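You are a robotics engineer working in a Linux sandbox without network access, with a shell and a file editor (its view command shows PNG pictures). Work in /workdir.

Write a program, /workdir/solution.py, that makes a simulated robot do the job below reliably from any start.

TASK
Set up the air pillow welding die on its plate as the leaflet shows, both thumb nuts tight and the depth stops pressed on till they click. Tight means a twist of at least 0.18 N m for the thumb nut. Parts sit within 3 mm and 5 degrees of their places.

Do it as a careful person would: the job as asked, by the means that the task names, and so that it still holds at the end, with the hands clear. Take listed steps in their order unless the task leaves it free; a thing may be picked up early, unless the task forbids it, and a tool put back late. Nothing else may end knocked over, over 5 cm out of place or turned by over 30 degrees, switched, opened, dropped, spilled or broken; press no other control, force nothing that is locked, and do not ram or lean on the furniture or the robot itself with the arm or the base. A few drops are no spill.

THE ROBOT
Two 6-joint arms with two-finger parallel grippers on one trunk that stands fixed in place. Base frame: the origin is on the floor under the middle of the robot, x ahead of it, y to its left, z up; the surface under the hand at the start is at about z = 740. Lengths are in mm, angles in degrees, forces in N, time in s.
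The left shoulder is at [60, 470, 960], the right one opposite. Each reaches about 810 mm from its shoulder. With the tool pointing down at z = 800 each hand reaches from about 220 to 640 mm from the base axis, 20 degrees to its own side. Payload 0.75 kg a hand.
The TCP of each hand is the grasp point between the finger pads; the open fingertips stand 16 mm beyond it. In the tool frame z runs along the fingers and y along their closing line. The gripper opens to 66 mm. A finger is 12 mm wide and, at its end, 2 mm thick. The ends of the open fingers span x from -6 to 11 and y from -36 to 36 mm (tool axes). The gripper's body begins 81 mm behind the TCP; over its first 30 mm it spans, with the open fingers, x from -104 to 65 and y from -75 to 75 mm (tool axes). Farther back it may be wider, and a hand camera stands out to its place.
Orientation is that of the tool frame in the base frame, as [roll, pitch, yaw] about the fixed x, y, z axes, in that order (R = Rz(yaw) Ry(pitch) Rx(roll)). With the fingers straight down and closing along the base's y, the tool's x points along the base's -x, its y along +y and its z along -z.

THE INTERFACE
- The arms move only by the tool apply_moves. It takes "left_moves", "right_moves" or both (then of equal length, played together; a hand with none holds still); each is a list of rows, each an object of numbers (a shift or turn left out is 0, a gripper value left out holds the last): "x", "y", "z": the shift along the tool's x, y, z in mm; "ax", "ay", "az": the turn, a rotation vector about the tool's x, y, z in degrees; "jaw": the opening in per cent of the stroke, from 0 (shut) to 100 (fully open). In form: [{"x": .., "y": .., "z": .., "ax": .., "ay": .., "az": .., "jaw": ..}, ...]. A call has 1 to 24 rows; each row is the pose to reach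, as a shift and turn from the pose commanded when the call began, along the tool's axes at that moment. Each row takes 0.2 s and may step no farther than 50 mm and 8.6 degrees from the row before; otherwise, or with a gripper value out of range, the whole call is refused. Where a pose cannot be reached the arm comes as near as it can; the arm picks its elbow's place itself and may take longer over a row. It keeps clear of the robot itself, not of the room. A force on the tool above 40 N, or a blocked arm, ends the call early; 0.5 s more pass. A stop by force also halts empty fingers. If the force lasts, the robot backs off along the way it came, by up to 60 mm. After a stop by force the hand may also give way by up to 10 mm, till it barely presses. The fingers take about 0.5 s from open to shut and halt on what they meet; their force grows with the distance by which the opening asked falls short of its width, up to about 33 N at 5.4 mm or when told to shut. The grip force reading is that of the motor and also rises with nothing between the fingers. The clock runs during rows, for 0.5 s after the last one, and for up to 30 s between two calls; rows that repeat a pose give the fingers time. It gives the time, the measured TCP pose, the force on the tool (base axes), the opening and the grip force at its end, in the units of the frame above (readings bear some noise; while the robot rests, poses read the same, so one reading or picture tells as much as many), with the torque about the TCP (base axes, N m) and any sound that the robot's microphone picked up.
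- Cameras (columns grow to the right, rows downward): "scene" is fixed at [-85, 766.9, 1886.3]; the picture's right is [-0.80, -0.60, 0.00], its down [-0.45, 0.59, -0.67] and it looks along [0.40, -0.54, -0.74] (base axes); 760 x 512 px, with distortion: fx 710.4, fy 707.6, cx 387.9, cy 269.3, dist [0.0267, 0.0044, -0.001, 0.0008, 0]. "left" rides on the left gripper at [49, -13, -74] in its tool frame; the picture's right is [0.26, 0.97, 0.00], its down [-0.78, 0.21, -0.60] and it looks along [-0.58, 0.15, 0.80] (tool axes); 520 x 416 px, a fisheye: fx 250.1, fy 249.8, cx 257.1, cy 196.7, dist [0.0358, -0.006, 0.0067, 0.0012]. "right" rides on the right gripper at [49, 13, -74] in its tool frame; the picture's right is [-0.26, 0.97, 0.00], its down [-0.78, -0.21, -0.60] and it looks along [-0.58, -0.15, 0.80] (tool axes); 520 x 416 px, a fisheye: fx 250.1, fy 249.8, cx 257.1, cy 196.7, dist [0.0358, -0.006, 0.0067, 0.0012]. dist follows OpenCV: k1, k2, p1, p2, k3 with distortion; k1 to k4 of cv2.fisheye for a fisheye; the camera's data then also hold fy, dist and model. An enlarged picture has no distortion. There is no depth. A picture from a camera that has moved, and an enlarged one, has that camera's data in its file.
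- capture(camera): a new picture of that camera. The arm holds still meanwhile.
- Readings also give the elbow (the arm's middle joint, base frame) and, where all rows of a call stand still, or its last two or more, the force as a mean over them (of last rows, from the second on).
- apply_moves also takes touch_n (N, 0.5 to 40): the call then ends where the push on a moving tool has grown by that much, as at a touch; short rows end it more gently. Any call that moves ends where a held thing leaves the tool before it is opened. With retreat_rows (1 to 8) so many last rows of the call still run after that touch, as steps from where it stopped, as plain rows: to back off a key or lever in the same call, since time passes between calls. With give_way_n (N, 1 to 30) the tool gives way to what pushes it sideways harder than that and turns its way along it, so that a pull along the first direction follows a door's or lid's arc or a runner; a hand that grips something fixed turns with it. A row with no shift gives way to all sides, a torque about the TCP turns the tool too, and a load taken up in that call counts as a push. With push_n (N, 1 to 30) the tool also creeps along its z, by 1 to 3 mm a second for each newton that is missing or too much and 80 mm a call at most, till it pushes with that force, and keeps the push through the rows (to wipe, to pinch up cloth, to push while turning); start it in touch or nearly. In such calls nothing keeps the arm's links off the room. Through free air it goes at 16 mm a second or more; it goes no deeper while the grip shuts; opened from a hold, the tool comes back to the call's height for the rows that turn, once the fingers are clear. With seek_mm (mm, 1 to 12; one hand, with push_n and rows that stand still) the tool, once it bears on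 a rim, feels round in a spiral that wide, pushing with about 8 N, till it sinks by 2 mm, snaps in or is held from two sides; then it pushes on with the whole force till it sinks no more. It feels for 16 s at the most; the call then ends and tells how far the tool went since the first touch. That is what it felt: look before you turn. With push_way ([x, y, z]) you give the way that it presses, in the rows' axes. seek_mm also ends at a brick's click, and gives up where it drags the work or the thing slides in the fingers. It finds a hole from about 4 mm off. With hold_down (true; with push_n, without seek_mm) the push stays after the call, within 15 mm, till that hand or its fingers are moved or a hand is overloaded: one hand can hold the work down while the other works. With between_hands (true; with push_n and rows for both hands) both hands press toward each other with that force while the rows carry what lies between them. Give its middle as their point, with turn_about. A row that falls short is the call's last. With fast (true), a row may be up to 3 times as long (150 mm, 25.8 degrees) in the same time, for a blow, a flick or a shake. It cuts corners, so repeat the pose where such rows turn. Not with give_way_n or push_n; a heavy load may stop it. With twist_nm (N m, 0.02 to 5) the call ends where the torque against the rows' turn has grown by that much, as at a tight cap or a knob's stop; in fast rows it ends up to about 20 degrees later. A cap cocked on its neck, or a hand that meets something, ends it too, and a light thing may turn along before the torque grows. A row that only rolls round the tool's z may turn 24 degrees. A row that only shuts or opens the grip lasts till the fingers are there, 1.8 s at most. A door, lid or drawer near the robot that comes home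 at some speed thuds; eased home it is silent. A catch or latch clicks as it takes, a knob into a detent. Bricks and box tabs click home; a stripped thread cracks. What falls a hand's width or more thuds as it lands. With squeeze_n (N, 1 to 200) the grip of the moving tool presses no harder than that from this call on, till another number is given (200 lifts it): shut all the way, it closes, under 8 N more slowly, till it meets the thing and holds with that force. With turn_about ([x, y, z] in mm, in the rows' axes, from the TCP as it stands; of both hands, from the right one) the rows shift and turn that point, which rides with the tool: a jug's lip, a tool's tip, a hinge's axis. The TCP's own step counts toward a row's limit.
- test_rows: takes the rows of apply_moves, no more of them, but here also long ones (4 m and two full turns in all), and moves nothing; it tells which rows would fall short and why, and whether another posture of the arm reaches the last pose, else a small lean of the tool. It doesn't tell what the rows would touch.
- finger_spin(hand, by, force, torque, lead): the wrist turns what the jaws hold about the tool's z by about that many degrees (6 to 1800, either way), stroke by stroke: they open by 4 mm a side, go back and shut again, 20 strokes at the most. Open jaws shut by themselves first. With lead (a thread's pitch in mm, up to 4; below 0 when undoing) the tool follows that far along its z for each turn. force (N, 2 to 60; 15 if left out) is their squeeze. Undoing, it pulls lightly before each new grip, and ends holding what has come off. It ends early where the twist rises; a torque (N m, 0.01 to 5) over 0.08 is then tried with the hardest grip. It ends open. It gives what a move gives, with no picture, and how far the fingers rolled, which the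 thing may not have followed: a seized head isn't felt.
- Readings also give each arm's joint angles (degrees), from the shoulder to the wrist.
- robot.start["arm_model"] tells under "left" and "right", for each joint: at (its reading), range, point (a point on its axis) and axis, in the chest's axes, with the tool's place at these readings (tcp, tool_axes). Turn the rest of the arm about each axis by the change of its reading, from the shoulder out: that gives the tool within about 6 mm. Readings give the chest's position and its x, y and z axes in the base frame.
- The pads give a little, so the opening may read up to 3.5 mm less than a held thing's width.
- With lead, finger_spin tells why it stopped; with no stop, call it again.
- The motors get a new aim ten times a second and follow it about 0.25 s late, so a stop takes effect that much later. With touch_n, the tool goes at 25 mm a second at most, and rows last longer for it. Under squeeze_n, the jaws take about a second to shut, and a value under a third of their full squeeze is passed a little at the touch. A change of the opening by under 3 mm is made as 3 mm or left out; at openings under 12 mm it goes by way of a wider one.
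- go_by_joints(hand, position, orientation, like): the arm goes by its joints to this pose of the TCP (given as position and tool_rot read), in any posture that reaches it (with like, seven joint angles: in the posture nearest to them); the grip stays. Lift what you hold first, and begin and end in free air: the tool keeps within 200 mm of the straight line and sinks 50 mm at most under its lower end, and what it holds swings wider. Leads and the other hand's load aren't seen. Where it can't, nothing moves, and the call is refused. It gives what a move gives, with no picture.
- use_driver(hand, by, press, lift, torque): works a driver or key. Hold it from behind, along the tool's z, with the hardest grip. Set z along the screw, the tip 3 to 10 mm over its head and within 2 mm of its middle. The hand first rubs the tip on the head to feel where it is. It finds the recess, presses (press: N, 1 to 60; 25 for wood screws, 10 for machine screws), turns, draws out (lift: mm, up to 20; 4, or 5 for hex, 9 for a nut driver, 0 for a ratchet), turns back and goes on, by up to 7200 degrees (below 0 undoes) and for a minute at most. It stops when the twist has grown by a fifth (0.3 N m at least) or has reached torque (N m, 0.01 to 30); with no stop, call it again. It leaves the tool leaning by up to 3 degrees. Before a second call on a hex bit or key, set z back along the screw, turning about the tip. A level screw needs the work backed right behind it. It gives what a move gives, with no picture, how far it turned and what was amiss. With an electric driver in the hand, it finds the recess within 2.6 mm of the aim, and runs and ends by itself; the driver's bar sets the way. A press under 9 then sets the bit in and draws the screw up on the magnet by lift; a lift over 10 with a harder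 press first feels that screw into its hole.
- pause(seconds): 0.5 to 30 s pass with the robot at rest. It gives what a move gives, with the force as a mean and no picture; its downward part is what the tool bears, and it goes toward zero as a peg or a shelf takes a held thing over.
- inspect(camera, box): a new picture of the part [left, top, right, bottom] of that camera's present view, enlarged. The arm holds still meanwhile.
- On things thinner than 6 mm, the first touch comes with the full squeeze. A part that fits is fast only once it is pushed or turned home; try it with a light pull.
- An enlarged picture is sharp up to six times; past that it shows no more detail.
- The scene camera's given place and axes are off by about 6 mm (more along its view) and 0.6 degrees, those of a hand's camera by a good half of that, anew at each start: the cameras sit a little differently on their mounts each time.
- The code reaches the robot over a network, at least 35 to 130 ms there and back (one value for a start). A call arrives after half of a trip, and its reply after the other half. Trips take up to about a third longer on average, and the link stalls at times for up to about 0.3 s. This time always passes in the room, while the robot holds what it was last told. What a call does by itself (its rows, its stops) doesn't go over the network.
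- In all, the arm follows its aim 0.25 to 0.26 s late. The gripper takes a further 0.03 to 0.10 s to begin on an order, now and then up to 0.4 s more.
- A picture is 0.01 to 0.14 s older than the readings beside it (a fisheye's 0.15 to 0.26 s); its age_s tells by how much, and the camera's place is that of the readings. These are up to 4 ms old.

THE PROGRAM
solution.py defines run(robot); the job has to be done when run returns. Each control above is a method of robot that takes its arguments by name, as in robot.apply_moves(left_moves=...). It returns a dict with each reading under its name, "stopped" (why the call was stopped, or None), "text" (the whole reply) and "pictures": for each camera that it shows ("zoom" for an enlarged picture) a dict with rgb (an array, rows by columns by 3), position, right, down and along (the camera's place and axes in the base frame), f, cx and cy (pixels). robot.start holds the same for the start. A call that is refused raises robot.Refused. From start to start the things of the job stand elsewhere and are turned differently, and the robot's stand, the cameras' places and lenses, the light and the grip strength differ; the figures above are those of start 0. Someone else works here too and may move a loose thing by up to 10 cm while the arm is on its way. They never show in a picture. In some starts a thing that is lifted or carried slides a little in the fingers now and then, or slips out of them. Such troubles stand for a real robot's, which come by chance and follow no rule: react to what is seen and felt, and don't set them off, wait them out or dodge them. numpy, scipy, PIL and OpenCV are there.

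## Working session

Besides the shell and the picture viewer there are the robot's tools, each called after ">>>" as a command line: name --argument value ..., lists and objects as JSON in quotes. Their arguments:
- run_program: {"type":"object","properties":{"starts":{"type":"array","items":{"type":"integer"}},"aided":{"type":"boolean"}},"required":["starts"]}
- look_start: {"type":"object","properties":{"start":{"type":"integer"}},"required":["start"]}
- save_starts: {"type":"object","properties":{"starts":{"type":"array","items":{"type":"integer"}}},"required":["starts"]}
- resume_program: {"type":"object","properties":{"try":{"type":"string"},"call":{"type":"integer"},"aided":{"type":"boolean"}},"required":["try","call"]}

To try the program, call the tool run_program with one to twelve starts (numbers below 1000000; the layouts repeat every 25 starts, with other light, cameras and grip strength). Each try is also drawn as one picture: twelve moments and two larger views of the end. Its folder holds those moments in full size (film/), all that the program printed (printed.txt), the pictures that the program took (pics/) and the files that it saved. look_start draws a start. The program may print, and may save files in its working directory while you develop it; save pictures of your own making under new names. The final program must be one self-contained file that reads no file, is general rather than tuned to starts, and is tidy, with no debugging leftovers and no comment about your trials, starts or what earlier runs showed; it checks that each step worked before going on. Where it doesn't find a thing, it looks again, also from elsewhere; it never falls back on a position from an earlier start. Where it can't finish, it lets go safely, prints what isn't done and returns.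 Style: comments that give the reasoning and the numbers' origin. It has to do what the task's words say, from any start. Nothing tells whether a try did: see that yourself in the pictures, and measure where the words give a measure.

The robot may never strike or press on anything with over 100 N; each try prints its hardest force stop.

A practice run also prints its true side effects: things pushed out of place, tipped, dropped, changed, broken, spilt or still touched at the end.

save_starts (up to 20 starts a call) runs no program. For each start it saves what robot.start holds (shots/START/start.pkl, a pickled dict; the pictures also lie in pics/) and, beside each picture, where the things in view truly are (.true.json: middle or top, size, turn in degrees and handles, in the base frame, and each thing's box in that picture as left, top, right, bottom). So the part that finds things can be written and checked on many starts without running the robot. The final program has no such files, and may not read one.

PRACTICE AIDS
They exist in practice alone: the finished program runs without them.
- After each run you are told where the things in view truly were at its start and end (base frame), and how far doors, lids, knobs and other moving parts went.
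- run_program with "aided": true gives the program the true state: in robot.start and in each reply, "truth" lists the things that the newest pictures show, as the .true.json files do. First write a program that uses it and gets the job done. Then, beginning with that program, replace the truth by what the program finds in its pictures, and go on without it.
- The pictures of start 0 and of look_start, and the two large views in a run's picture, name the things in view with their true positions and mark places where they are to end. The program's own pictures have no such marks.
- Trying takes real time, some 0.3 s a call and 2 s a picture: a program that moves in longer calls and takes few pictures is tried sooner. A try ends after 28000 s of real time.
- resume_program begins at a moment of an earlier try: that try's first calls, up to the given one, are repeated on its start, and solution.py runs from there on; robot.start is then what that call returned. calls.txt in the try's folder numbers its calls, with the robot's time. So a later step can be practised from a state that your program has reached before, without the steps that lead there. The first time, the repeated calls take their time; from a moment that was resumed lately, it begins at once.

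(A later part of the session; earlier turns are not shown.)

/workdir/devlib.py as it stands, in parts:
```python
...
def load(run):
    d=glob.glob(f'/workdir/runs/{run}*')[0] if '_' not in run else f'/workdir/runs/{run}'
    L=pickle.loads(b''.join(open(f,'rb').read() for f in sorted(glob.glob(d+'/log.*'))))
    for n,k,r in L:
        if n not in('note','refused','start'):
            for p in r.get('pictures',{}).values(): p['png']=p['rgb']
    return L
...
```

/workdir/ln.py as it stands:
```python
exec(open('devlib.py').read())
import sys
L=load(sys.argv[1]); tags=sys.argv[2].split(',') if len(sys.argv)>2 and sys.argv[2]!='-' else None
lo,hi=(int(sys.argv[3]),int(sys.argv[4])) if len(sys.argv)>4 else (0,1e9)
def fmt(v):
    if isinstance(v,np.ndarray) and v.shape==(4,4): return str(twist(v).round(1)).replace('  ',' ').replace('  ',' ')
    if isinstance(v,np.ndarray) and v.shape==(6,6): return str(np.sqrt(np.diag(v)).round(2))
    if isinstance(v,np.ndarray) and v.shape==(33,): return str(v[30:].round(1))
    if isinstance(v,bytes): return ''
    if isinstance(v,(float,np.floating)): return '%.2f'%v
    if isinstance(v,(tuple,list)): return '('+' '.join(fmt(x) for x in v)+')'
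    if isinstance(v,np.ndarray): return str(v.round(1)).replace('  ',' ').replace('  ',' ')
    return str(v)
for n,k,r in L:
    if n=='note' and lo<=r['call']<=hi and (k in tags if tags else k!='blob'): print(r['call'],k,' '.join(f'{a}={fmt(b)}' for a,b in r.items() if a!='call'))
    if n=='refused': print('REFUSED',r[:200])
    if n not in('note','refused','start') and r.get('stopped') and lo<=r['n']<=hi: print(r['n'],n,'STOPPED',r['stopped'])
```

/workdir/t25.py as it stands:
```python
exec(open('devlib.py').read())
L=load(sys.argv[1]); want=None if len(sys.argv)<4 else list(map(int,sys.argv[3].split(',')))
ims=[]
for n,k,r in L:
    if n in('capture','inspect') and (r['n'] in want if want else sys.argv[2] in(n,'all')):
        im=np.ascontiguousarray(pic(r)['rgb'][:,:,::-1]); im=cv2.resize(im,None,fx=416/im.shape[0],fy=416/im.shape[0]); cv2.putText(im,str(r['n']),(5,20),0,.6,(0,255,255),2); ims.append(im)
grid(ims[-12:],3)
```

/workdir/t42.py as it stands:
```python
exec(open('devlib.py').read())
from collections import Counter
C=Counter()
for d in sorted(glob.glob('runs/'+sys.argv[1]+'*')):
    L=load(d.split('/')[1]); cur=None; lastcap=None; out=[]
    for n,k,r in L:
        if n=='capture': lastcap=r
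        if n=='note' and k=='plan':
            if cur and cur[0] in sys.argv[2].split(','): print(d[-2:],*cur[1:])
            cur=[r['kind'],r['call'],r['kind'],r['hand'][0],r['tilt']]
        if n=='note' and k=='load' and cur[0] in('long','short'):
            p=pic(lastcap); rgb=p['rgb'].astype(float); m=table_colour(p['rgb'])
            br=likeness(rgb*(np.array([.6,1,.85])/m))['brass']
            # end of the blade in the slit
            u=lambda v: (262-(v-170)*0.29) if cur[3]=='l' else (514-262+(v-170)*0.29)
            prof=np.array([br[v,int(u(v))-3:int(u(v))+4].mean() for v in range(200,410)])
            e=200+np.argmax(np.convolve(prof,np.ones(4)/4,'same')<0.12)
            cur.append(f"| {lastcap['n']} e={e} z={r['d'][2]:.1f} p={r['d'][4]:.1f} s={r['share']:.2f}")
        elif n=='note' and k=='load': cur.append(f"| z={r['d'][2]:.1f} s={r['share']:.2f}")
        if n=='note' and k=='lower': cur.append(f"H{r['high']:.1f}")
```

>>> run_program --starts '[30,33,37,52,53,54,56,60,61,64,65,66]'

```text
start 30: the program ran to its end; ended at 1356 s after 1120 calls; force stops 0; side effects: none; picture: runs/042_start30/film.png
truly, at the start (base frame, mm): die plate middle [555.0, 0.0, 759.0], turned -90.0 degrees; corner rule middle [384.0, 330.0, 757.0], turned -66.0 degrees; corner rule middle [549.0, 350.0, 757.0], turned 15.0 degrees; corner rule middle [478.0, -406.0, 757.0], turned -116.0 degrees; corner rule middle [579.0, -409.0, 757.0], turned 106.0 degrees; long rule middle [520.0, 232.0, 757.0], turned -7.0 degrees; short rule middle [391.0, -184.0, 757.0], turned 16.0 degrees; clamp bar middle [465.0, -288.0, 745.0], turned -90.0 degrees; long rule middle [548.0, 295.0, 757.0], turned 2.0 degrees; short rule middle [562.0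, -225.0, 757.0], turned 10.0 degrees; clamp bar middle [510.0, -355.0, 745.0], turned -93.0 degrees; valve ring middle [568.0, 432.0, 753.0], turned -80.0 degrees; quilting button middle [491.0, 424.0, 753.0], turned -117.0 degrees; quilting button middle [707.0, 153.0, 753.0], turned -94.0 degrees; quilting button middle [641.0, -225.0, 753.0], turned -71.0 degrees; thumb nut middle [738.0, 325.0, 747.0], turned -111.0 degrees
truly, at the end (base frame, mm): die plate middle [360.0, 1.0, 759.0], turned -90.0 degrees; corner rule middle [294.0, 122.0, 767.0], turned 90.0 degrees; corner rule middle [426.0, 122.0, 767.0], turned 0.0 degrees; corner rule middle [426.0, -120.0, 767.0], turned -90.0 degrees; corner rule middle [293.0, -120.0, 767.0], turned 180.0 degrees; long rule middle [285.0, 2.0, 767.0], turned -90.0 degrees; short rule middle [361.0, 131.0, 767.0], turned 180.0 degrees; clamp bar middle [359.0, -55.0, 763.0], turned -90.0 degrees; long rule middle [435.0, 1.0, 767.0], turned 90.0 degrees; short rule middle [358.0, -129.0, 767.0], turned 0.0 degrees; clamp bar middle [359.0, 55.0, 763.0], turned 90.0 degrees; valve ring middle [334.0, 100.0, 771.0], turned -127.0 degrees; quilting button middle [360.0, 1.0, 771.0], turned -129.0 degrees; quilting button middle [318.0, 1.0, 771.0], turned 0.0 degrees; quilting button middle [402.0, 1.0, 771.0], turned -111.0 degrees; thumb nut middle [360.0, -54.0, 775.0], turned -126.0 degrees
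The die is set up.

start 33: the program ran to its end; ended at 1493 s after 1293 calls; force stops 0; side effects: none; picture: runs/042_start33/film.png
truly, at the start (base frame, mm): die plate middle [555.0, 0.0, 759.0], turned -90.0 degrees; corner rule middle [422.0, 365.0, 757.0], turned -111.0 degrees; corner rule middle [510.0, 342.0, 757.0], turned 2.0 degrees; corner rule middle [416.0, -407.0, 757.0], turned -119.0 degrees; corner rule middle [593.0, -441.0, 757.0], turned 59.0 degrees; long rule middle [555.0, 225.0, 757.0], turned 6.0 degrees; short rule middle [402.0, -224.0, 757.0], turned -22.0 degrees; clamp bar middle [491.0, -297.0, 745.0], turned -89.0 degrees; long rule middle [488.0, 284.0, 757.0], turned -1.0 degrees; short rule middle [665.0, -216.0, 757.0], turned 26.0 degrees; clamp bar middle [531.0, -364.0, 745.0], turned -92.0 degrees; valve ring middle [580.0, 389.0, 753.0], turned -82.0 degrees; quilting button middle [546.0, 433.0, 753.0], turned -71.0 degrees; quilting button middle [726.0, 225.0, 753.0], turned -109.0 degrees; quilting button middle [629.0, -315.0, 753.0], turned -85.0 degrees; thumb nut middle [729.0, 300.0, 747.0], turned -108.0 degrees
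truly, at the end (base frame, mm): die plate middle [358.0, 1.0, 759.0], turned -90.0 degrees; corner rule middle [292.0, 123.0, 767.0], turned 90.0 degrees; corner rule middle [425.0, 122.0, 767.0], turned 0.0 degrees; corner rule middle [424.0, -120.0, 767.0], turned -90.0 degrees; corner rule middle [292.0, -120.0, 767.0], turned 180.0 degrees; long rule middle [283.0, 3.0, 767.0], turned -90.0 degrees; short rule middle [359.0, 131.0, 767.0], turned 180.0 degrees; clamp bar middle [358.0, 56.0, 763.0], turned -90.0 degrees; long rule middle [433.0, 2.0, 767.0], turned 90.0 degrees; short rule middle [359.0, -129.0, 767.0], turned 0.0 degrees; clamp bar middle [357.0, -55.0, 763.0], turned -90.0 degrees; valve ring middle [333.0, 100.0, 771.0], turned 149.0 degrees; quilting button middle [358.0, 1.0, 771.0], turned -127.0 degrees; quilting button middle [316.0, 1.0, 771.0], turned 102.0 degrees; quilting button middle [400.0, 1.0, 771.0], turned -75.0 degrees; thumb nut middle [358.0, -54.0, 775.0], turned 121.0 degrees
Trouble: a bar is not where it was.
Trouble: a stop lies askew in the fingers.
The die is set up.

start 37: the program ran to its end; ended at 4370 s after 3353 calls; force stops 0; side effects: none; picture: runs/042_start37/film.png
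truly, at the start (base frame, mm): die plate middle [555.0, 0.0, 759.0], turned -90.0 degrees; corner rule middle [584.0, 226.0, 757.0], turned -77.0 degrees; corner rule middle [537.0, 344.0, 757.0], turned -36.0 degrees; corner rule middle [390.0, -413.0, 757.0], turned -75.0 degrees; corner rule middle [584.0, -435.0, 757.0], turned 106.0 degrees; long rule middle [445.0, 249.0, 757.0], turned 1.0 degrees; short rule middle [471.0, -225.0, 757.0], turned 24.0 degrees; clamp bar middle [526.0, -295.0, 745.0], turned -91.0 degrees; long rule middle [561.0, 295.0, 757.0], turned 0.0 degrees; short rule middle [687.0, -215.0, 757.0], turned 10.0 degrees; clamp bar middle [536.0, -353.0, 745.0], turned -83.0 degrees; valve ring middle [578.0, 431.0, 753.0], turned -110.0 degrees; quilting button middle [398.0, 437.0, 753.0], turned -125.0 degrees; quilting button middle [656.0, 207.0, 753.0], turned -75.0 degrees; quilting button middle [646.0, -288.0, 753.0], turned -106.0 degrees; thumb nut middle [701.0, 327.0, 747.0], turned -115.0 degrees
truly, at the end (base frame, mm): die plate middle [353.0, 1.0, 759.0], turned -89.0 degrees; corner rule middle [635.0, 81.0, 757.0], turned 179.0 degrees; corner rule middle [417.0, 123.0, 767.0], turned 1.0 degrees; corner rule middle [288.0, -121.0, 767.0], turned -180.0 degrees; corner rule middle [285.0, 121.0, 767.0], turned 90.0 degrees; long rule middle [445.0, 249.0, 757.0], turned 1.0 degrees; short rule middle [471.0, -225.0, 757.0], turned 24.0 degrees; clamp bar middle [526.0, -295.0, 745.0], turned -91.0 degrees; long rule middle [561.0, 295.0, 757.0], turned 0.0 degrees; short rule middle [687.0, -215.0, 757.0], turned 10.0 degrees; clamp bar middle [536.0, -353.0, 745.0], turned -83.0 degrees; valve ring middle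 [578.0, 431.0, 753.0], turned -110.0 degrees; quilting button middle [398.0, 437.0, 753.0], turned -125.0 degrees; quilting button middle [656.0, 207.0, 753.0], turned -75.0 degrees; quilting button middle [646.0, -288.0, 753.0], turned -106.0 degrees; thumb nut middle [701.0, 327.0, 747.0], turned -115.0 degrees
Trouble: a corner is not where it was.
Trouble: the fingers have missed a corner.
Trouble: a corner gets no nearer to its place.
Trouble: a corner gets no nearer to its place.
Trouble: a corner gets no nearer to its place.
Trouble: a corner gets no nearer to its place.
Trouble: a corner gets no nearer to its place.
Trouble: a corner gets no nearer to its place.
Trouble: a corner has slipped out of the fingers.
Trouble: a corner has slipped out of the fingers.
Trouble: a corner has slipped out of the fingers.
Giving up: 10 tries have failed.
Not done: corner, long, long, short, short, ring, button, button, button, bar, bar, nut, nut, stop, stop

start 52: the program ran to its end; ended at 1541 s after 1223 calls; force stops 0; side effects: none; picture: runs/042_start52/film.png
truly, at the start (base frame, mm): die plate middle [555.0, 0.0, 759.0], turned -90.0 degrees; corner rule middle [359.0, 232.0, 757.0], turned -67.0 degrees; corner rule middle [577.0, 340.0, 757.0], turned -6.0 degrees; corner rule middle [358.0, -326.0, 757.0], turned -57.0 degrees; corner rule middle [587.0, -414.0, 757.0], turned 59.0 degrees; long rule middle [564.0, 225.0, 757.0], turned 1.0 degrees; short rule middle [450.0, -223.0, 757.0], turned 20.0 degrees; clamp bar middle [596.0, -223.0, 745.0], turned -86.0 degrees; long rule middle [565.0, 292.0, 757.0], turned 2.0 degrees; short rule middle [729.0, -170.0, 757.0], turned -12.0 degrees; clamp bar middle [532.0, -276.0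, 745.0], turned -90.0 degrees; valve ring middle [539.0, 430.0, 753.0], turned -98.0 degrees; quilting button middle [450.0, 414.0, 753.0], turned -99.0 degrees; quilting button middle [705.0, 244.0, 753.0], turned -83.0 degrees; quilting button middle [636.0, -311.0, 753.0], turned -58.0 degrees; thumb nut middle [699.0, 316.0, 747.0], turned -95.0 degrees
truly, at the end (base frame, mm): die plate middle [360.0, -2.0, 759.0], turned -90.0 degrees; corner rule middle [427.0, 119.0, 767.0], turned 0.0 degrees; corner rule middle [294.0, 119.0, 767.0], turned 90.0 degrees; corner rule middle [293.0, -123.0, 767.0], turned 180.0 degrees; corner rule middle [425.0, -124.0, 767.0], turned -90.0 degrees; long rule middle [285.0, 0.0, 767.0], turned -90.0 degrees; short rule middle [361.0, 128.0, 767.0], turned 180.0 degrees; clamp bar middle [360.0, -58.0, 763.0], turned 90.0 degrees; long rule middle [435.0, -3.0, 767.0], turned 90.0 degrees; short rule middle [358.0, -132.0, 767.0], turned 180.0 degrees; clamp bar middle [360.0, 53.0, 763.0], turned 90.0 degrees; valve ring middle [334.0, 97.0, 771.0], turned 55.0 degrees; quilting button middle [360.0, -2.0, 771.0], turned -97.0 degrees; quilting button middle [318.0, -2.0, 771.0], turned 127.0 degrees; quilting button middle [402.0, -2.0, 771.0], turned -22.0 degrees; thumb nut middle [360.0, 53.0, 775.0], turned -27.0 degrees
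Trouble: a bar is not where it was.
The die is set up.

start 53: the program ran to its end; ended at 1381 s after 1170 calls; force stops 0; side effects: none; picture: runs/042_start53/film.png
truly, at the start (base frame, mm): die plate middle [555.0, 0.0, 759.0], turned -90.0 degrees; corner rule middle [364.0, 252.0, 757.0], turned -61.0 degrees; corner rule middle [523.0, 348.0, 757.0], turned -21.0 degrees; corner rule middle [399.0, -345.0, 757.0], turned -111.0 degrees; corner rule middle [522.0, -405.0, 757.0], turned 96.0 degrees; long rule middle [518.0, 225.0, 757.0], turned 8.0 degrees; short rule middle [454.0, -236.0, 757.0], turned -5.0 degrees; clamp bar middle [430.0, -280.0, 745.0], turned -89.0 degrees; long rule middle [559.0, 295.0, 757.0], turned -2.0 degrees; short rule middle [604.0, -219.0, 757.0], turned -3.0 degrees; clamp bar middle [533.0, -328.0, 745.0], turned -99.0 degrees; valve ring middle [622.0, 420.0, 753.0], turned -80.0 degrees; quilting button middle [598.0, 371.0, 753.0], turned -60.0 degrees; quilting button middle [745.0, 258.0, 753.0], turned -77.0 degrees; quilting button middle [656.0, -337.0, 753.0], turned -90.0 degrees; thumb nut middle [742.0, 310.0, 747.0], turned -64.0 degrees
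truly, at the end (base frame, mm): die plate middle [365.0, 1.0, 759.0], turned -89.0 degrees; corner rule middle [430.0, 123.0, 767.0], turned 1.0 degrees; corner rule middle [297.0, 121.0, 767.0], turned 91.0 degrees; corner rule middle [301.0, -122.0, 767.0], turned -179.0 degrees; corner rule middle [433.0, -120.0, 767.0], turned -89.0 degrees; long rule middle [290.0, 1.0, 767.0], turned -89.0 degrees; short rule middle [363.0, 131.0, 767.0], turned -179.0 degrees; clamp bar middle [366.0, -54.0, 763.0], turned -89.0 degrees; long rule middle [440.0, 3.0, 767.0], turned 91.0 degrees; short rule middle [366.0, -130.0, 767.0], turned 1.0 degrees; clamp bar middle [364.0, 55.0, 763.0], turned 91.0 degrees; valve ring middle [338.0, 99.0, 771.0], turned 85.0 degrees; quilting button middle [365.0, 1.0, 771.0], turned 160.0 degrees; quilting button middle [323.0, 0.0, 771.0], turned -134.0 degrees; quilting button middle [407.0, 1.0, 771.0], turned -52.0 degrees; thumb nut middle [366.0, -54.0, 775.0], turned 167.0 degrees
Trouble: a stop is not where it was.
The die is set up.

start 54: the program ran to its end; ended at 1444 s after 1174 calls; force stops 0; side effects: none; picture: runs/042_start54/film.png
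truly, at the start (base frame, mm): die plate middle [555.0, 0.0, 759.0], turned -90.0 degrees; corner rule middle [389.0, 305.0, 757.0], turned -84.0 degrees; corner rule middle [481.0, 351.0, 757.0], turned 10.0 degrees; corner rule middle [464.0, -430.0, 757.0], turned -77.0 degrees; corner rule middle [522.0, -428.0, 757.0], turned 102.0 degrees; long rule middle [556.0, 219.0, 757.0], turned -1.0 degrees; short rule middle [370.0, -106.0, 757.0], turned -19.0 degrees; clamp bar middle [460.0, -255.0, 745.0], turned -80.0 degrees; long rule middle [566.0, 280.0, 757.0], turned 15.0 degrees; short rule middle [724.0, -210.0, 757.0], turned -7.0 degrees; clamp bar middle [492.0, -351.0, 745.0], turned -79.0 degrees; valve ring middle [595.0, 453.0, 753.0], turned -88.0 degrees; quilting button middle [431.0, 426.0, 753.0], turned -100.0 degrees; quilting button middle [705.0, 156.0, 753.0], turned -62.0 degrees; quilting button middle [648.0, -231.0, 753.0], turned -93.0 degrees; thumb nut middle [731.0, 287.0, 747.0], turned -91.0 degrees
truly, at the end (base frame, mm): die plate middle [360.0, -6.0, 759.0], turned -91.0 degrees; corner rule middle [295.0, 116.0, 767.0], turned 89.0 degrees; corner rule middle [428.0, 114.0, 767.0], turned -1.0 degrees; corner rule middle [292.0, -127.0, 767.0], turned 179.0 degrees; corner rule middle [425.0, -128.0, 767.0], turned -91.0 degrees; long rule middle [285.0, -5.0, 767.0], turned -91.0 degrees; short rule middle [363.0, 124.0, 767.0], turned -1.0 degrees; clamp bar middle [360.0, -62.0, 763.0], turned -91.0 degrees; long rule middle [435.0, -7.0, 767.0], turned -91.0 degrees; short rule middle [360.0, -137.0, 767.0], turned 180.0 degrees; clamp bar middle [360.0, 48.0, 763.0], turned -91.0 degrees; valve ring middle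 [335.0, 93.0, 771.0], turned -126.0 degrees; quilting button middle [360.0, -6.0, 771.0], turned 74.0 degrees; quilting button middle [318.0, -6.0, 771.0], turned 44.0 degrees; quilting button middle [402.0, -7.0, 771.0], turned -135.0 degrees; thumb nut middle [361.0, 49.0, 775.0], turned -34.0 degrees
The die is set up.

start 56: the program ran to its end; ended at 1334 s after 1109 calls; force stops 0; side effects: none; picture: runs/042_start56/film.png
truly, at the start (base frame, mm): die plate middle [555.0, 0.0, 759.0], turned -90.0 degrees; corner rule middle [410.0, 362.0, 757.0], turned -96.0 degrees; corner rule middle [506.0, 350.0, 757.0], turned -11.0 degrees; corner rule middle [594.0, -447.0, 757.0], turned -90.0 degrees; corner rule middle [451.0, -429.0, 757.0], turned 58.0 degrees; long rule middle [502.0, 234.0, 757.0], turned -8.0 degrees; short rule middle [509.0, -213.0, 757.0], turned -4.0 degrees; clamp bar middle [460.0, -283.0, 745.0], turned -80.0 degrees; long rule middle [554.0, 294.0, 757.0], turned 5.0 degrees; short rule middle [641.0, -232.0, 757.0], turned 2.0 degrees; clamp bar middle [435.0, -345.0, 745.0], turned -81.0 degrees; valve ring middle [579.0, 350.0, 753.0], turned -113.0 degrees; quilting button middle [348.0, 329.0, 753.0], turned -123.0 degrees; quilting button middle [631.0, 227.0, 753.0], turned -88.0 degrees; quilting button middle [557.0, -351.0, 753.0], turned -126.0 degrees; thumb nut middle [688.0, 169.0, 747.0], turned -84.0 degrees
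truly, at the end (base frame, mm): die plate middle [361.0, 1.0, 759.0], turned -89.0 degrees; corner rule middle [426.0, 123.0, 767.0], turned 1.0 degrees; corner rule middle [293.0, 122.0, 767.0], turned 91.0 degrees; corner rule middle [295.0, -121.0, 767.0], turned -179.0 degrees; corner rule middle [428.0, -119.0, 767.0], turned -89.0 degrees; long rule middle [435.0, 4.0, 767.0], turned 91.0 degrees; short rule middle [360.0, -129.0, 767.0], turned 0.0 degrees; clamp bar middle [360.0, 57.0, 763.0], turned -89.0 degrees; long rule middle [285.0, 1.0, 767.0], turned -89.0 degrees; short rule middle [359.0, 132.0, 767.0], turned 1.0 degrees; clamp bar middle [361.0, -54.0, 763.0], turned -89.0 degrees; valve ring middle [333.0, 100.0, 771.0], turned 137.0 degrees; quilting button middle [361.0, 1.0, 771.0], turned 145.0 degrees; quilting button middle [318.0, 1.0, 771.0], turned 102.0 degrees; quilting button middle [402.0, 2.0, 771.0], turned -110.0 degrees; thumb nut middle [360.0, 56.0, 775.0], turned -8.0 degrees
The die is set up.

start 60: the program ran to its end; ended at 1421 s after 1256 calls; force stops 0; side effects: none; picture: runs/042_start60/film.png
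truly, at the start (base frame, mm): die plate middle [555.0, 0.0, 759.0], turned -90.0 degrees; corner rule middle [453.0, 346.0, 757.0], turned -106.0 degrees; corner rule middle [543.0, 356.0, 757.0], turned -15.0 degrees; corner rule middle [366.0, -298.0, 757.0], turned -72.0 degrees; corner rule middle [583.0, -409.0, 757.0], turned 82.0 degrees; long rule middle [468.0, 252.0, 757.0], turned 0.0 degrees; short rule middle [410.0, -200.0, 757.0], turned -1.0 degrees; clamp bar middle [542.0, -274.0, 745.0], turned -88.0 degrees; long rule middle [535.0, 291.0, 757.0], turned -4.0 degrees; short rule middle [568.0, -211.0, 757.0], turned -12.0 degrees; clamp bar middle [538.0, -314.0, 745.0], turned -90.0 degrees; valve ring middle [542.0, 429.0, 753.0], turned -62.0 degrees; quilting button middle [391.0, 303.0, 753.0], turned -76.0 degrees; quilting button middle [725.0, 216.0, 753.0], turned -89.0 degrees; quilting button middle [758.0, -252.0, 753.0], turned -96.0 degrees; thumb nut middle [704.0, 275.0, 747.0], turned -80.0 degrees
truly, at the end (base frame, mm): die plate middle [354.0, -5.0, 759.0], turned -89.0 degrees; corner rule middle [419.0, 117.0, 767.0], turned 1.0 degrees; corner rule middle [286.0, 116.0, 767.0], turned 91.0 degrees; corner rule middle [290.0, -127.0, 767.0], turned -179.0 degrees; corner rule middle [422.0, -125.0, 767.0], turned -89.0 degrees; long rule middle [279.0, -4.0, 767.0], turned -89.0 degrees; short rule middle [355.0, -135.0, 767.0], turned 1.0 degrees; clamp bar middle [354.0, -60.0, 763.0], turned -89.0 degrees; long rule middle [429.0, -2.0, 767.0], turned 91.0 degrees; short rule middle [351.0, 125.0, 767.0], turned 1.0 degrees; clamp bar middle [353.0, 50.0, 763.0], turned -89.0 degrees; valve ring middle [327.0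, 94.0, 771.0], turned -106.0 degrees; quilting button middle [354.0, -5.0, 771.0], turned 111.0 degrees; quilting button middle [312.0, -5.0, 771.0], turned 42.0 degrees; quilting button middle [396.0, -4.0, 771.0], turned 135.0 degrees; thumb nut middle [354.0, 50.0, 775.0], turned -32.0 degrees
Trouble: a button has slipped out of the fingers.
The die is set up.

start 61: the program ran to its end; ended at 1684 s after 1347 calls; force stops 0; side effects: none; picture: runs/042_start61/film.png
truly, at the start (base frame, mm): die plate middle [555.0, 0.0, 759.0], turned -90.0 degrees; corner rule middle [485.0, 366.0, 757.0], turned -74.0 degrees; corner rule middle [557.0, 344.0, 757.0], turned -3.0 degrees; corner rule middle [398.0, -353.0, 757.0], turned -100.0 degrees; corner rule middle [498.0, -429.0, 757.0], turned 102.0 degrees; long rule middle [557.0, 218.0, 757.0], turned -1.0 degrees; short rule middle [504.0, -207.0, 757.0], turned 0.0 degrees; clamp bar middle [448.0, -261.0, 745.0], turned -81.0 degrees; long rule middle [503.0, 296.0, 757.0], turned 2.0 degrees; short rule middle [664.0, -235.0, 757.0], turned 15.0 degrees; clamp bar middle [512.0, -335.0, 745.0], turned -86.0 degrees; valve ring middle [565.0, 413.0, 753.0], turned -74.0 degrees; quilting button middle [382.0, 389.0, 753.0], turned -68.0 degrees; quilting button middle [748.0, 224.0, 753.0], turned -109.0 degrees; quilting button middle [634.0, -303.0, 753.0], turned -115.0 degrees; thumb nut middle [765.0, 302.0, 747.0], turned -92.0 degrees
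truly, at the end (base frame, mm): die plate middle [356.0, 0.0, 759.0], turned -90.0 degrees; corner rule middle [289.0, 121.0, 767.0], turned 90.0 degrees; corner rule middle [421.0, 122.0, 767.0], turned 0.0 degrees; corner rule middle [422.0, -121.0, 767.0], turned -90.0 degrees; corner rule middle [290.0, -122.0, 767.0], turned -180.0 degrees; long rule middle [280.0, 1.0, 767.0], turned 90.0 degrees; short rule middle [355.0, -130.0, 767.0], turned 0.0 degrees; clamp bar middle [356.0, -55.0, 763.0], turned -90.0 degrees; long rule middle [430.0, 1.0, 767.0], turned 90.0 degrees; short rule middle [355.0, 130.0, 767.0], turned 0.0 degrees; clamp bar middle [355.0, 54.0, 763.0], turned -90.0 degrees; valve ring middle [329.0, 99.0, 771.0], turned 24.0 degrees; quilting button middle [355.0, 0.0, 771.0], turned 109.0 degrees; quilting button middle [313.0, 0.0, 771.0], turned -91.0 degrees; quilting button middle [397.0, 0.0, 771.0], turned -76.0 degrees; thumb nut middle [356.0, -55.0, 775.0], turned -141.0 degrees
Trouble: a long has slipped out of the fingers.
The die is set up.

start 64: the program ran to its end; ended at 1321 s after 1099 calls; force stops 0; side effects: none; picture: runs/042_start64/film.png
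truly, at the start (base frame, mm): die plate middle [555.0, 0.0, 759.0], turned -90.0 degrees; corner rule middle [409.0, 373.0, 757.0], turned -63.0 degrees; corner rule middle [496.0, 347.0, 757.0], turned 17.0 degrees; corner rule middle [395.0, -375.0, 757.0], turned -118.0 degrees; corner rule middle [475.0, -399.0, 757.0], turned 122.0 degrees; long rule middle [535.0, 220.0, 757.0], turned 6.0 degrees; short rule middle [514.0, -238.0, 757.0], turned -9.0 degrees; clamp bar middle [534.0, -293.0, 745.0], turned -89.0 degrees; long rule middle [500.0, 302.0, 757.0], turned 0.0 degrees; short rule middle [680.0, -216.0, 757.0], turned -14.0 degrees; clamp bar middle [561.0, -337.0, 745.0], turned -89.0 degrees; valve ring middle [625.0, 438.0, 753.0], turned -60.0 degrees; quilting button middle [546.0, 434.0, 753.0], turned -91.0 degrees; quilting button middle [710.0, 213.0, 753.0], turned -110.0 degrees; quilting button middle [755.0, -283.0, 753.0], turned -107.0 degrees; thumb nut middle [646.0, 325.0, 747.0], turned -72.0 degrees
truly, at the end (base frame, mm): die plate middle [357.0, -2.0, 759.0], turned -90.0 degrees; corner rule middle [290.0, 119.0, 767.0], turned 90.0 degrees; corner rule middle [423.0, 120.0, 767.0], turned 0.0 degrees; corner rule middle [423.0, -123.0, 767.0], turned -90.0 degrees; corner rule middle [291.0, -123.0, 767.0], turned -180.0 degrees; long rule middle [281.0, 0.0, 767.0], turned -90.0 degrees; short rule middle [357.0, 128.0, 767.0], turned 0.0 degrees; clamp bar middle [357.0, -57.0, 763.0], turned 90.0 degrees; long rule middle [432.0, -2.0, 767.0], turned 90.0 degrees; short rule middle [356.0, -132.0, 767.0], turned -180.0 degrees; clamp bar middle [357.0, 54.0, 763.0], turned -90.0 degrees; valve ring middle [331.0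, 98.0, 771.0], turned 83.0 degrees; quilting button middle [357.0, -2.0, 771.0], turned -25.0 degrees; quilting button middle [399.0, -1.0, 771.0], turned -101.0 degrees; quilting button middle [315.0, -2.0, 771.0], turned 70.0 degrees; thumb nut middle [357.0, 53.0, 775.0], turned 17.0 degrees
The die is set up.

start 65: the program ran to its end; ended at 1338 s after 1146 calls; force stops 0; side effects: none; picture: runs/042_start65/film.png
truly, at the start (base frame, mm): die plate middle [555.0, 0.0, 759.0], turned -90.0 degrees; corner rule middle [438.0, 357.0, 757.0], turned -119.0 degrees; corner rule middle [517.0, 362.0, 757.0], turned -24.0 degrees; corner rule middle [370.0, -275.0, 757.0], turned -101.0 degrees; corner rule middle [508.0, -410.0, 757.0], turned 128.0 degrees; long rule middle [503.0, 218.0, 757.0], turned 6.0 degrees; short rule middle [493.0, -236.0, 757.0], turned -9.0 degrees; clamp bar middle [506.0, -288.0, 745.0], turned -96.0 degrees; long rule middle [522.0, 280.0, 757.0], turned -6.0 degrees; short rule middle [620.0, -232.0, 757.0], turned 17.0 degrees; clamp bar middle [502.0, -344.0, 745.0], turned -84.0 degrees; valve ring middle [574.0, 450.0, 753.0], turned -83.0 degrees; quilting button middle [578.0, 373.0, 753.0], turned -92.0 degrees; quilting button middle [664.0, 296.0, 753.0], turned -127.0 degrees; quilting button middle [615.0, -316.0, 753.0], turned -105.0 degrees; thumb nut middle [682.0, 340.0, 747.0], turned -102.0 degrees
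truly, at the end (base frame, mm): die plate middle [362.0, 2.0, 759.0], turned -89.0 degrees; corner rule middle [294.0, 123.0, 767.0], turned 91.0 degrees; corner rule middle [427.0, 124.0, 767.0], turned 0.0 degrees; corner rule middle [429.0, -119.0, 767.0], turned -89.0 degrees; corner rule middle [296.0, -120.0, 767.0], turned -179.0 degrees; long rule middle [286.0, 3.0, 767.0], turned -89.0 degrees; short rule middle [359.0, 132.0, 767.0], turned 0.0 degrees; clamp bar middle [362.0, -53.0, 763.0], turned -90.0 degrees; long rule middle [436.0, 4.0, 767.0], turned 90.0 degrees; short rule middle [362.0, -128.0, 767.0], turned 0.0 degrees; clamp bar middle [361.0, 57.0, 763.0], turned -90.0 degrees; valve ring middle [334.0, 101.0, 771.0], turned 69.0 degrees; quilting button middle [362.0, 2.0, 771.0], turned 86.0 degrees; quilting button middle [319.0, 2.0, 771.0], turned 58.0 degrees; quilting button middle [404.0, 2.0, 771.0], turned -67.0 degrees; thumb nut middle [361.0, 57.0, 775.0], turned -14.0 degrees
Trouble: the fingers have missed a corner.
The die is set up.

start 66: the program ran to its end; ended at 1310 s after 1125 calls; force stops 0; side effects: none; picture: runs/042_start66/film.png
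truly, at the start (base frame, mm): die plate middle [555.0, 0.0, 759.0], turned -90.0 degrees; corner rule middle [454.0, 358.0, 757.0], turned -82.0 degrees; corner rule middle [515.0, 362.0, 757.0], turned -18.0 degrees; corner rule middle [393.0, -415.0, 757.0], turned -73.0 degrees; corner rule middle [508.0, -410.0, 757.0], turned 61.0 degrees; long rule middle [463.0, 227.0, 757.0], turned -13.0 degrees; short rule middle [370.0, -160.0, 757.0], turned -37.0 degrees; clamp bar middle [529.0, -296.0, 745.0], turned -92.0 degrees; long rule middle [545.0, 297.0, 757.0], turned 6.0 degrees; short rule middle [528.0, -230.0, 757.0], turned -21.0 degrees; clamp bar middle [422.0, -352.0, 745.0], turned -94.0 degrees; valve ring middle [606.0, 422.0, 753.0], turned -111.0 degrees; quilting button middle [490.0, 443.0, 753.0], turned -57.0 degrees; quilting button middle [667.0, 248.0, 753.0], turned -73.0 degrees; quilting button middle [642.0, -223.0, 753.0], turned -59.0 degrees; thumb nut middle [707.0, 250.0, 747.0], turned -89.0 degrees
truly, at the end (base frame, mm): die plate middle [357.0, 0.0, 759.0], turned -90.0 degrees; corner rule middle [290.0, 121.0, 767.0], turned 90.0 degrees; corner rule middle [423.0, 121.0, 767.0], turned 0.0 degrees; corner rule middle [291.0, -122.0, 767.0], turned -180.0 degrees; corner rule middle [423.0, -121.0, 767.0], turned -90.0 degrees; long rule middle [431.0, 0.0, 767.0], turned 90.0 degrees; short rule middle [355.0, -131.0, 767.0], turned 0.0 degrees; clamp bar middle [356.0, 54.0, 763.0], turned 90.0 degrees; long rule middle [282.0, 0.0, 767.0], turned -90.0 degrees; short rule middle [357.0, 130.0, 767.0], turned 0.0 degrees; clamp bar middle [356.0, -55.0, 763.0], turned -90.0 degrees; valve ring middle [330.0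, 99.0, 771.0], turned 102.0 degrees; quilting button middle [357.0, 0.0, 771.0], turned -147.0 degrees; quilting button middle [315.0, 0.0, 771.0], turned 135.0 degrees; quilting button middle [398.0, 0.0, 771.0], turned -94.0 degrees; thumb nut middle [357.0, 55.0, 775.0], turned 104.0 degrees
The die is set up.
```

```bash
cd /workdir; python ln.py 042_start37 plan,trouble,close 250 1300 | grep -v "REFUSED" | cut -c1-175 | head -32; python t42.py 042 long | cut -c1-120 | awk '{print $1,$2,$(NF-1),$NF}' | tr '\n' ';'
```

```text
276 plan kind=corner cost=0.27 hand=left tilt=0 skew=0 T=[544. 343.9 740.1 -0. 0. -35.7] end=[424.8 122.4 750. 0. 0. 0.7]
310 plan kind=corner cost=1.22 hand=left tilt=0 skew=0 T=[591.4 225.7 740.2 0. -0. -76.7] end=[292.7 120.4 750. 0. 0. 90.7]
313 trouble text=a corner is not where it was
377 close colour=brass height=4 at=[635.9 141.5 740. ] n=323 rested=(corner 0.94 159) found=(corner 0.94 159) T=[633.8 141.6 740.8 -0. 0. -75.2] blob={'colour': 'brass', 'midd
377 plan kind=corner cost=6.22 hand=right tilt=17 skew=0 T=[ 589.4 -438. 740. -0.1 0. 106.5] end=[292.8 120.2 750. 0. 0. 90.7]
413 plan kind=corner cost=0.19 hand=right tilt=0 skew=0 T=[ 395.9 -416.1 740. -0. -0. -73.4] end=[ 295.8 -121. 750. -0. -0. -179.3]
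442 plan kind=corner cost=67.59 hand=left tilt=14 skew=0 T=[633.8 141.6 740.8 -0. 0. -75.2] end=[600. 140. 740. -0. 0. -90.]
455 trouble text=the fingers have missed a corner
524 close colour=brass height=4 at=[658.4 132.2 740. ] n=317 rested=(corner 0.95 156) found=(corner 0.95 156) T=[657.8 132.8 740.6 -0. -0. -68.5] blob={'colour': 'brass', 'mid
524 plan kind=corner cost=70.47 hand=left tilt=31 skew=0 T=[657.8 132.8 740.6 -0. -0. -68.5] end=[640. 80. 740. -0. -0. -90.]
562 close colour=brass height=4 at=[642. 81. 740.] n=327 rested=(corner 0.84 189) found=(corner 0.84 189) T=[639.9 81. 740.7 -0. -0. -89.7] blob={'colour': 'brass', 'middle': 
562 plan kind=corner cost=69.09 hand=left tilt=31 skew=0 T=[639.9 81. 740.7 -0. -0. -89.7] end=[640. 80. 740. -0. -0. -90.]
599 close colour=brass height=4 at=[640. 79. 740.] n=330 rested=(corner 0.79 178) found=(corner 0.79 178) T=[639.1 80.4 740.7 -0. 0. -89. ] blob={'colour': 'brass', 'middle': 
599 plan kind=corner cost=69.34 hand=left tilt=31 skew=0 T=[639.1 80.4 740.7 -0. 0. -89. ] end=[640. 80. 740. -0. 0. -90.]
640 close colour=brass height=4 at=[640. 81. 740.] n=332 rested=(corner 0.73 165) found=(corner 0.73 165) T=[639.2 81.4 741.2 -0. 0. -89.6] blob={'colour': 'brass', 'middle': 
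640 plan kind=corner cost=69.17 hand=left tilt=31 skew=0 T=[639.2 81.4 741.2 -0. 0. -89.6] end=[640. 80. 740. -0. 0. -90.]
675 close colour=brass height=4 at=[641. 79. 740.] n=337 rested=(corner 0.83 183) found=(corner 0.83 183) T=[639.9 80. 740.6 -0. 0. -89.8] blob={'colour': 'brass', 'middle': a
675 plan kind=corner cost=69.47 hand=left tilt=31 skew=0 T=[639.9 80. 740.6 -0. 0. -89.8] end=[640. 80. 740. -0. 0. -90.]
710 close colour=brass height=4 at=[640. 81. 740.] n=329 rested=(corner 0.81 181) found=(corner 0.81 181) T=[638.8 80.9 740.8 -0. 0. -90.3] blob={'colour': 'brass', 'middle': 
710 plan kind=corner cost=68.45 hand=left tilt=31 skew=0 T=[638.8 80.9 740.8 -0. 0. -90.3] end=[640. 80. 740. -0. 0. -90.]
747 close colour=brass height=4 at=[642. 79. 740.] n=330 rested=(corner 0.80 181) found=(corner 0.80 181) T=[640.2 80.1 740.7 -0. 0. -89.8] blob={'colour': 'brass', 'middle': 
747 plan kind=corner cost=69.52 hand=left tilt=31 skew=0 T=[640.2 80.1 740.7 -0. 0. -89.8] end=[640. 80. 740. -0. 0. -90.]
786 close colour=brass height=4 at=[642. 81. 740.] n=330 rested=(corner 0.73 164) found=(corner 0.73 164) T=[639.8 81.5 741.1 -0. 0. -89.3] blob={'colour': 'brass', 'middle': 
786 plan kind=corner cost=69.91 hand=left tilt=31 skew=0 T=[639.8 81.5 741.1 -0. 0. -89.3] end=[640. 80. 740. -0. 0. -90.]
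823 close colour=brass height=4 at=[643. 79. 740.] n=340 rested=(corner 0.85 192) found=(corner 0.85 192) T=[641.2 79.1 740.6 -0. 0. -90.2] blob={'colour': 'brass', 'middle': 
823 plan kind=corner cost=68.88 hand=left tilt=31 skew=0 T=[641.2 79.1 740.6 -0. 0. -90.2] end=[640. 80. 740. -0. 0. -90.]
858 close colour=brass height=4 at=[642. 80. 740.] n=333 rested=(corner 0.81 180) found=(corner 0.81 180) T=[640.4 80.7 740.3 -0. 0. -89.5] blob={'colour': 'brass', 'middle': 
858 trouble text=a corner gets no nearer to its place
919 plan kind=corner cost=68.38 hand=left tilt=31 skew=0 T=[640.6 80.4 740.2 -0. 0. -89.8] end=[640. 80. 740. -0. 0. -90.]
955 close colour=brass height=4 at=[640. 80. 740.] n=341 rested=(corner 0.74 166) found=(corner 0.74 166) T=[639.2 80.3 740.7 -0. 0. -89.7] blob={'colour': 'brass', 'middle': 
955 plan kind=corner cost=69.24 hand=left tilt=31 skew=0 T=[639.2 80.3 740.7 -0. 0. -89.7] end=[640. 80. 740. -0. 0. -90.]
990 close colour=brass height=4 at=[640. 79. 740.] n=322 rested=(corner 0.89 195) found=(corner 0.89 195) T=[638.9 80.5 740.5 -0. -0. -89.4] blob={'colour': 'brass', 'middle':
30 434 H-0.9 H-0.1;30 478 H0.9 H-1.0;33 418 H-2.3 H0.7;33 454 H-2.1 H1.2;52 411 H-6.3 H-0.1;52 444 H0.7 H1.4;53 409 H-3.0 H0.1;53 451 H-0.9 H0.2;54 411 H-4.0 H1.2;54 461 H0.2 H1.8;56 436 H-2.9 H-0.2;56 470 H-0.2 H0.1;60 413 H-4.9 H0.4;60 455 H-1.4 H-0.5;61 409 H-3.1 H0.1;61 453 p=0.0 s=0.79;61 548 l 63;61 587 l -63;61 625 l -63;61 665 l -63;61 703 H-1.0 H0.6;64 394 H-1.3 H0.4;64 432 H-1.3 H0.8;65 489 H-1.4 H-0.2;65 525 H-0.5 H-1.2;66 447 H-3.5 H0.5;66 485 H-1.2 H1.5;
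```

```bash
cd /workdir; python ln.py 042_start37 spot,grasp,shut 443 640 | grep -v "REFUSED" | grep -v "kind=[lsrbn]" | cut -c1-175 | head -14; python t25.py 042_start37 all $(python - <<'E'
exec(open('devlib.py').read())
L=load('042_start37'); print(','.join(str(r['n']) for n,k,r in L if n in('capture','inspect') and (443<=r['n']<=455 or 516<=r['n']<=530)))
E
)
```

```text
446 spot kind=corner T0=[633.8 141.6 740.8 -0. 0. -75.2] T=[633.9 142. 740.4 -0. 0.1 -75.5] share=0.96 count=67
454 grasp miss=(0.57 -1.22) T=[633.9 142. 740.4 -0. 0.1 -75.5] tip=[626.8 145. 743.5 41.3 155.3 -7.3]
455 shut width=0.00 held=[ -6.2 0.5 5.5 62.6 -148.6 -10.9] tip=[628. 145.1 744. 41. 155.1 -7.4]
527 spot kind=corner T0=[657.8 132.8 740.6 -0. -0. -68.5] T=[657.7 133.2 740.6 -0. 0. -68.2] share=0.96 count=78
537 grasp miss=(0.06 -0.68) T=[657.7 133.2 740.6 -0. 0. -68.2] tip=[657.4 133.3 745.6 30.2 137.6 -11.1]
538 shut width=46.80 held=[ 2.9 0.  4.1 52.5 -131.8 -18.7] tip=[657.9 132.5 745.9 30.4 137.3 -11.4]
566 spot kind=corner T0=[639.9 81. 740.7 -0. -0. -89.7] T=[639.9 81.1 740.5 -0. 0.1 -90.1] share=0.96 count=75
574 grasp miss=(0.45 0.53) T=[639.9 81.1 740.5 -0. 0.1 -90.1] tip=[640.1 81.5 746.7 54.1 131.1 -19.8]
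575 shut width=46.60 held=[ 3.9 0.  4.8 54.5 -130.8 -19.7] tip=[640.3 81.2 747.2 54.1 131. -19.8]
603 spot kind=corner T0=[639.1 80.4 740.7 -0. 0. -89. ] T=[639.2 80.6 740.5 -0. 0.1 -90.1] share=1.00 count=77
615 grasp miss=(1.04 -0.02) T=[639.2 80.6 740.5 -0. 0.1 -90.1] tip=[639. 81.8 746.2 54.2 131. -19.7]
616 shut width=46.60 held=[ 2.8 -0.  5. 54.4 -130.9 -19.8] tip=[640.5 80. 746.8 54.1 130.8 -19.9]
```

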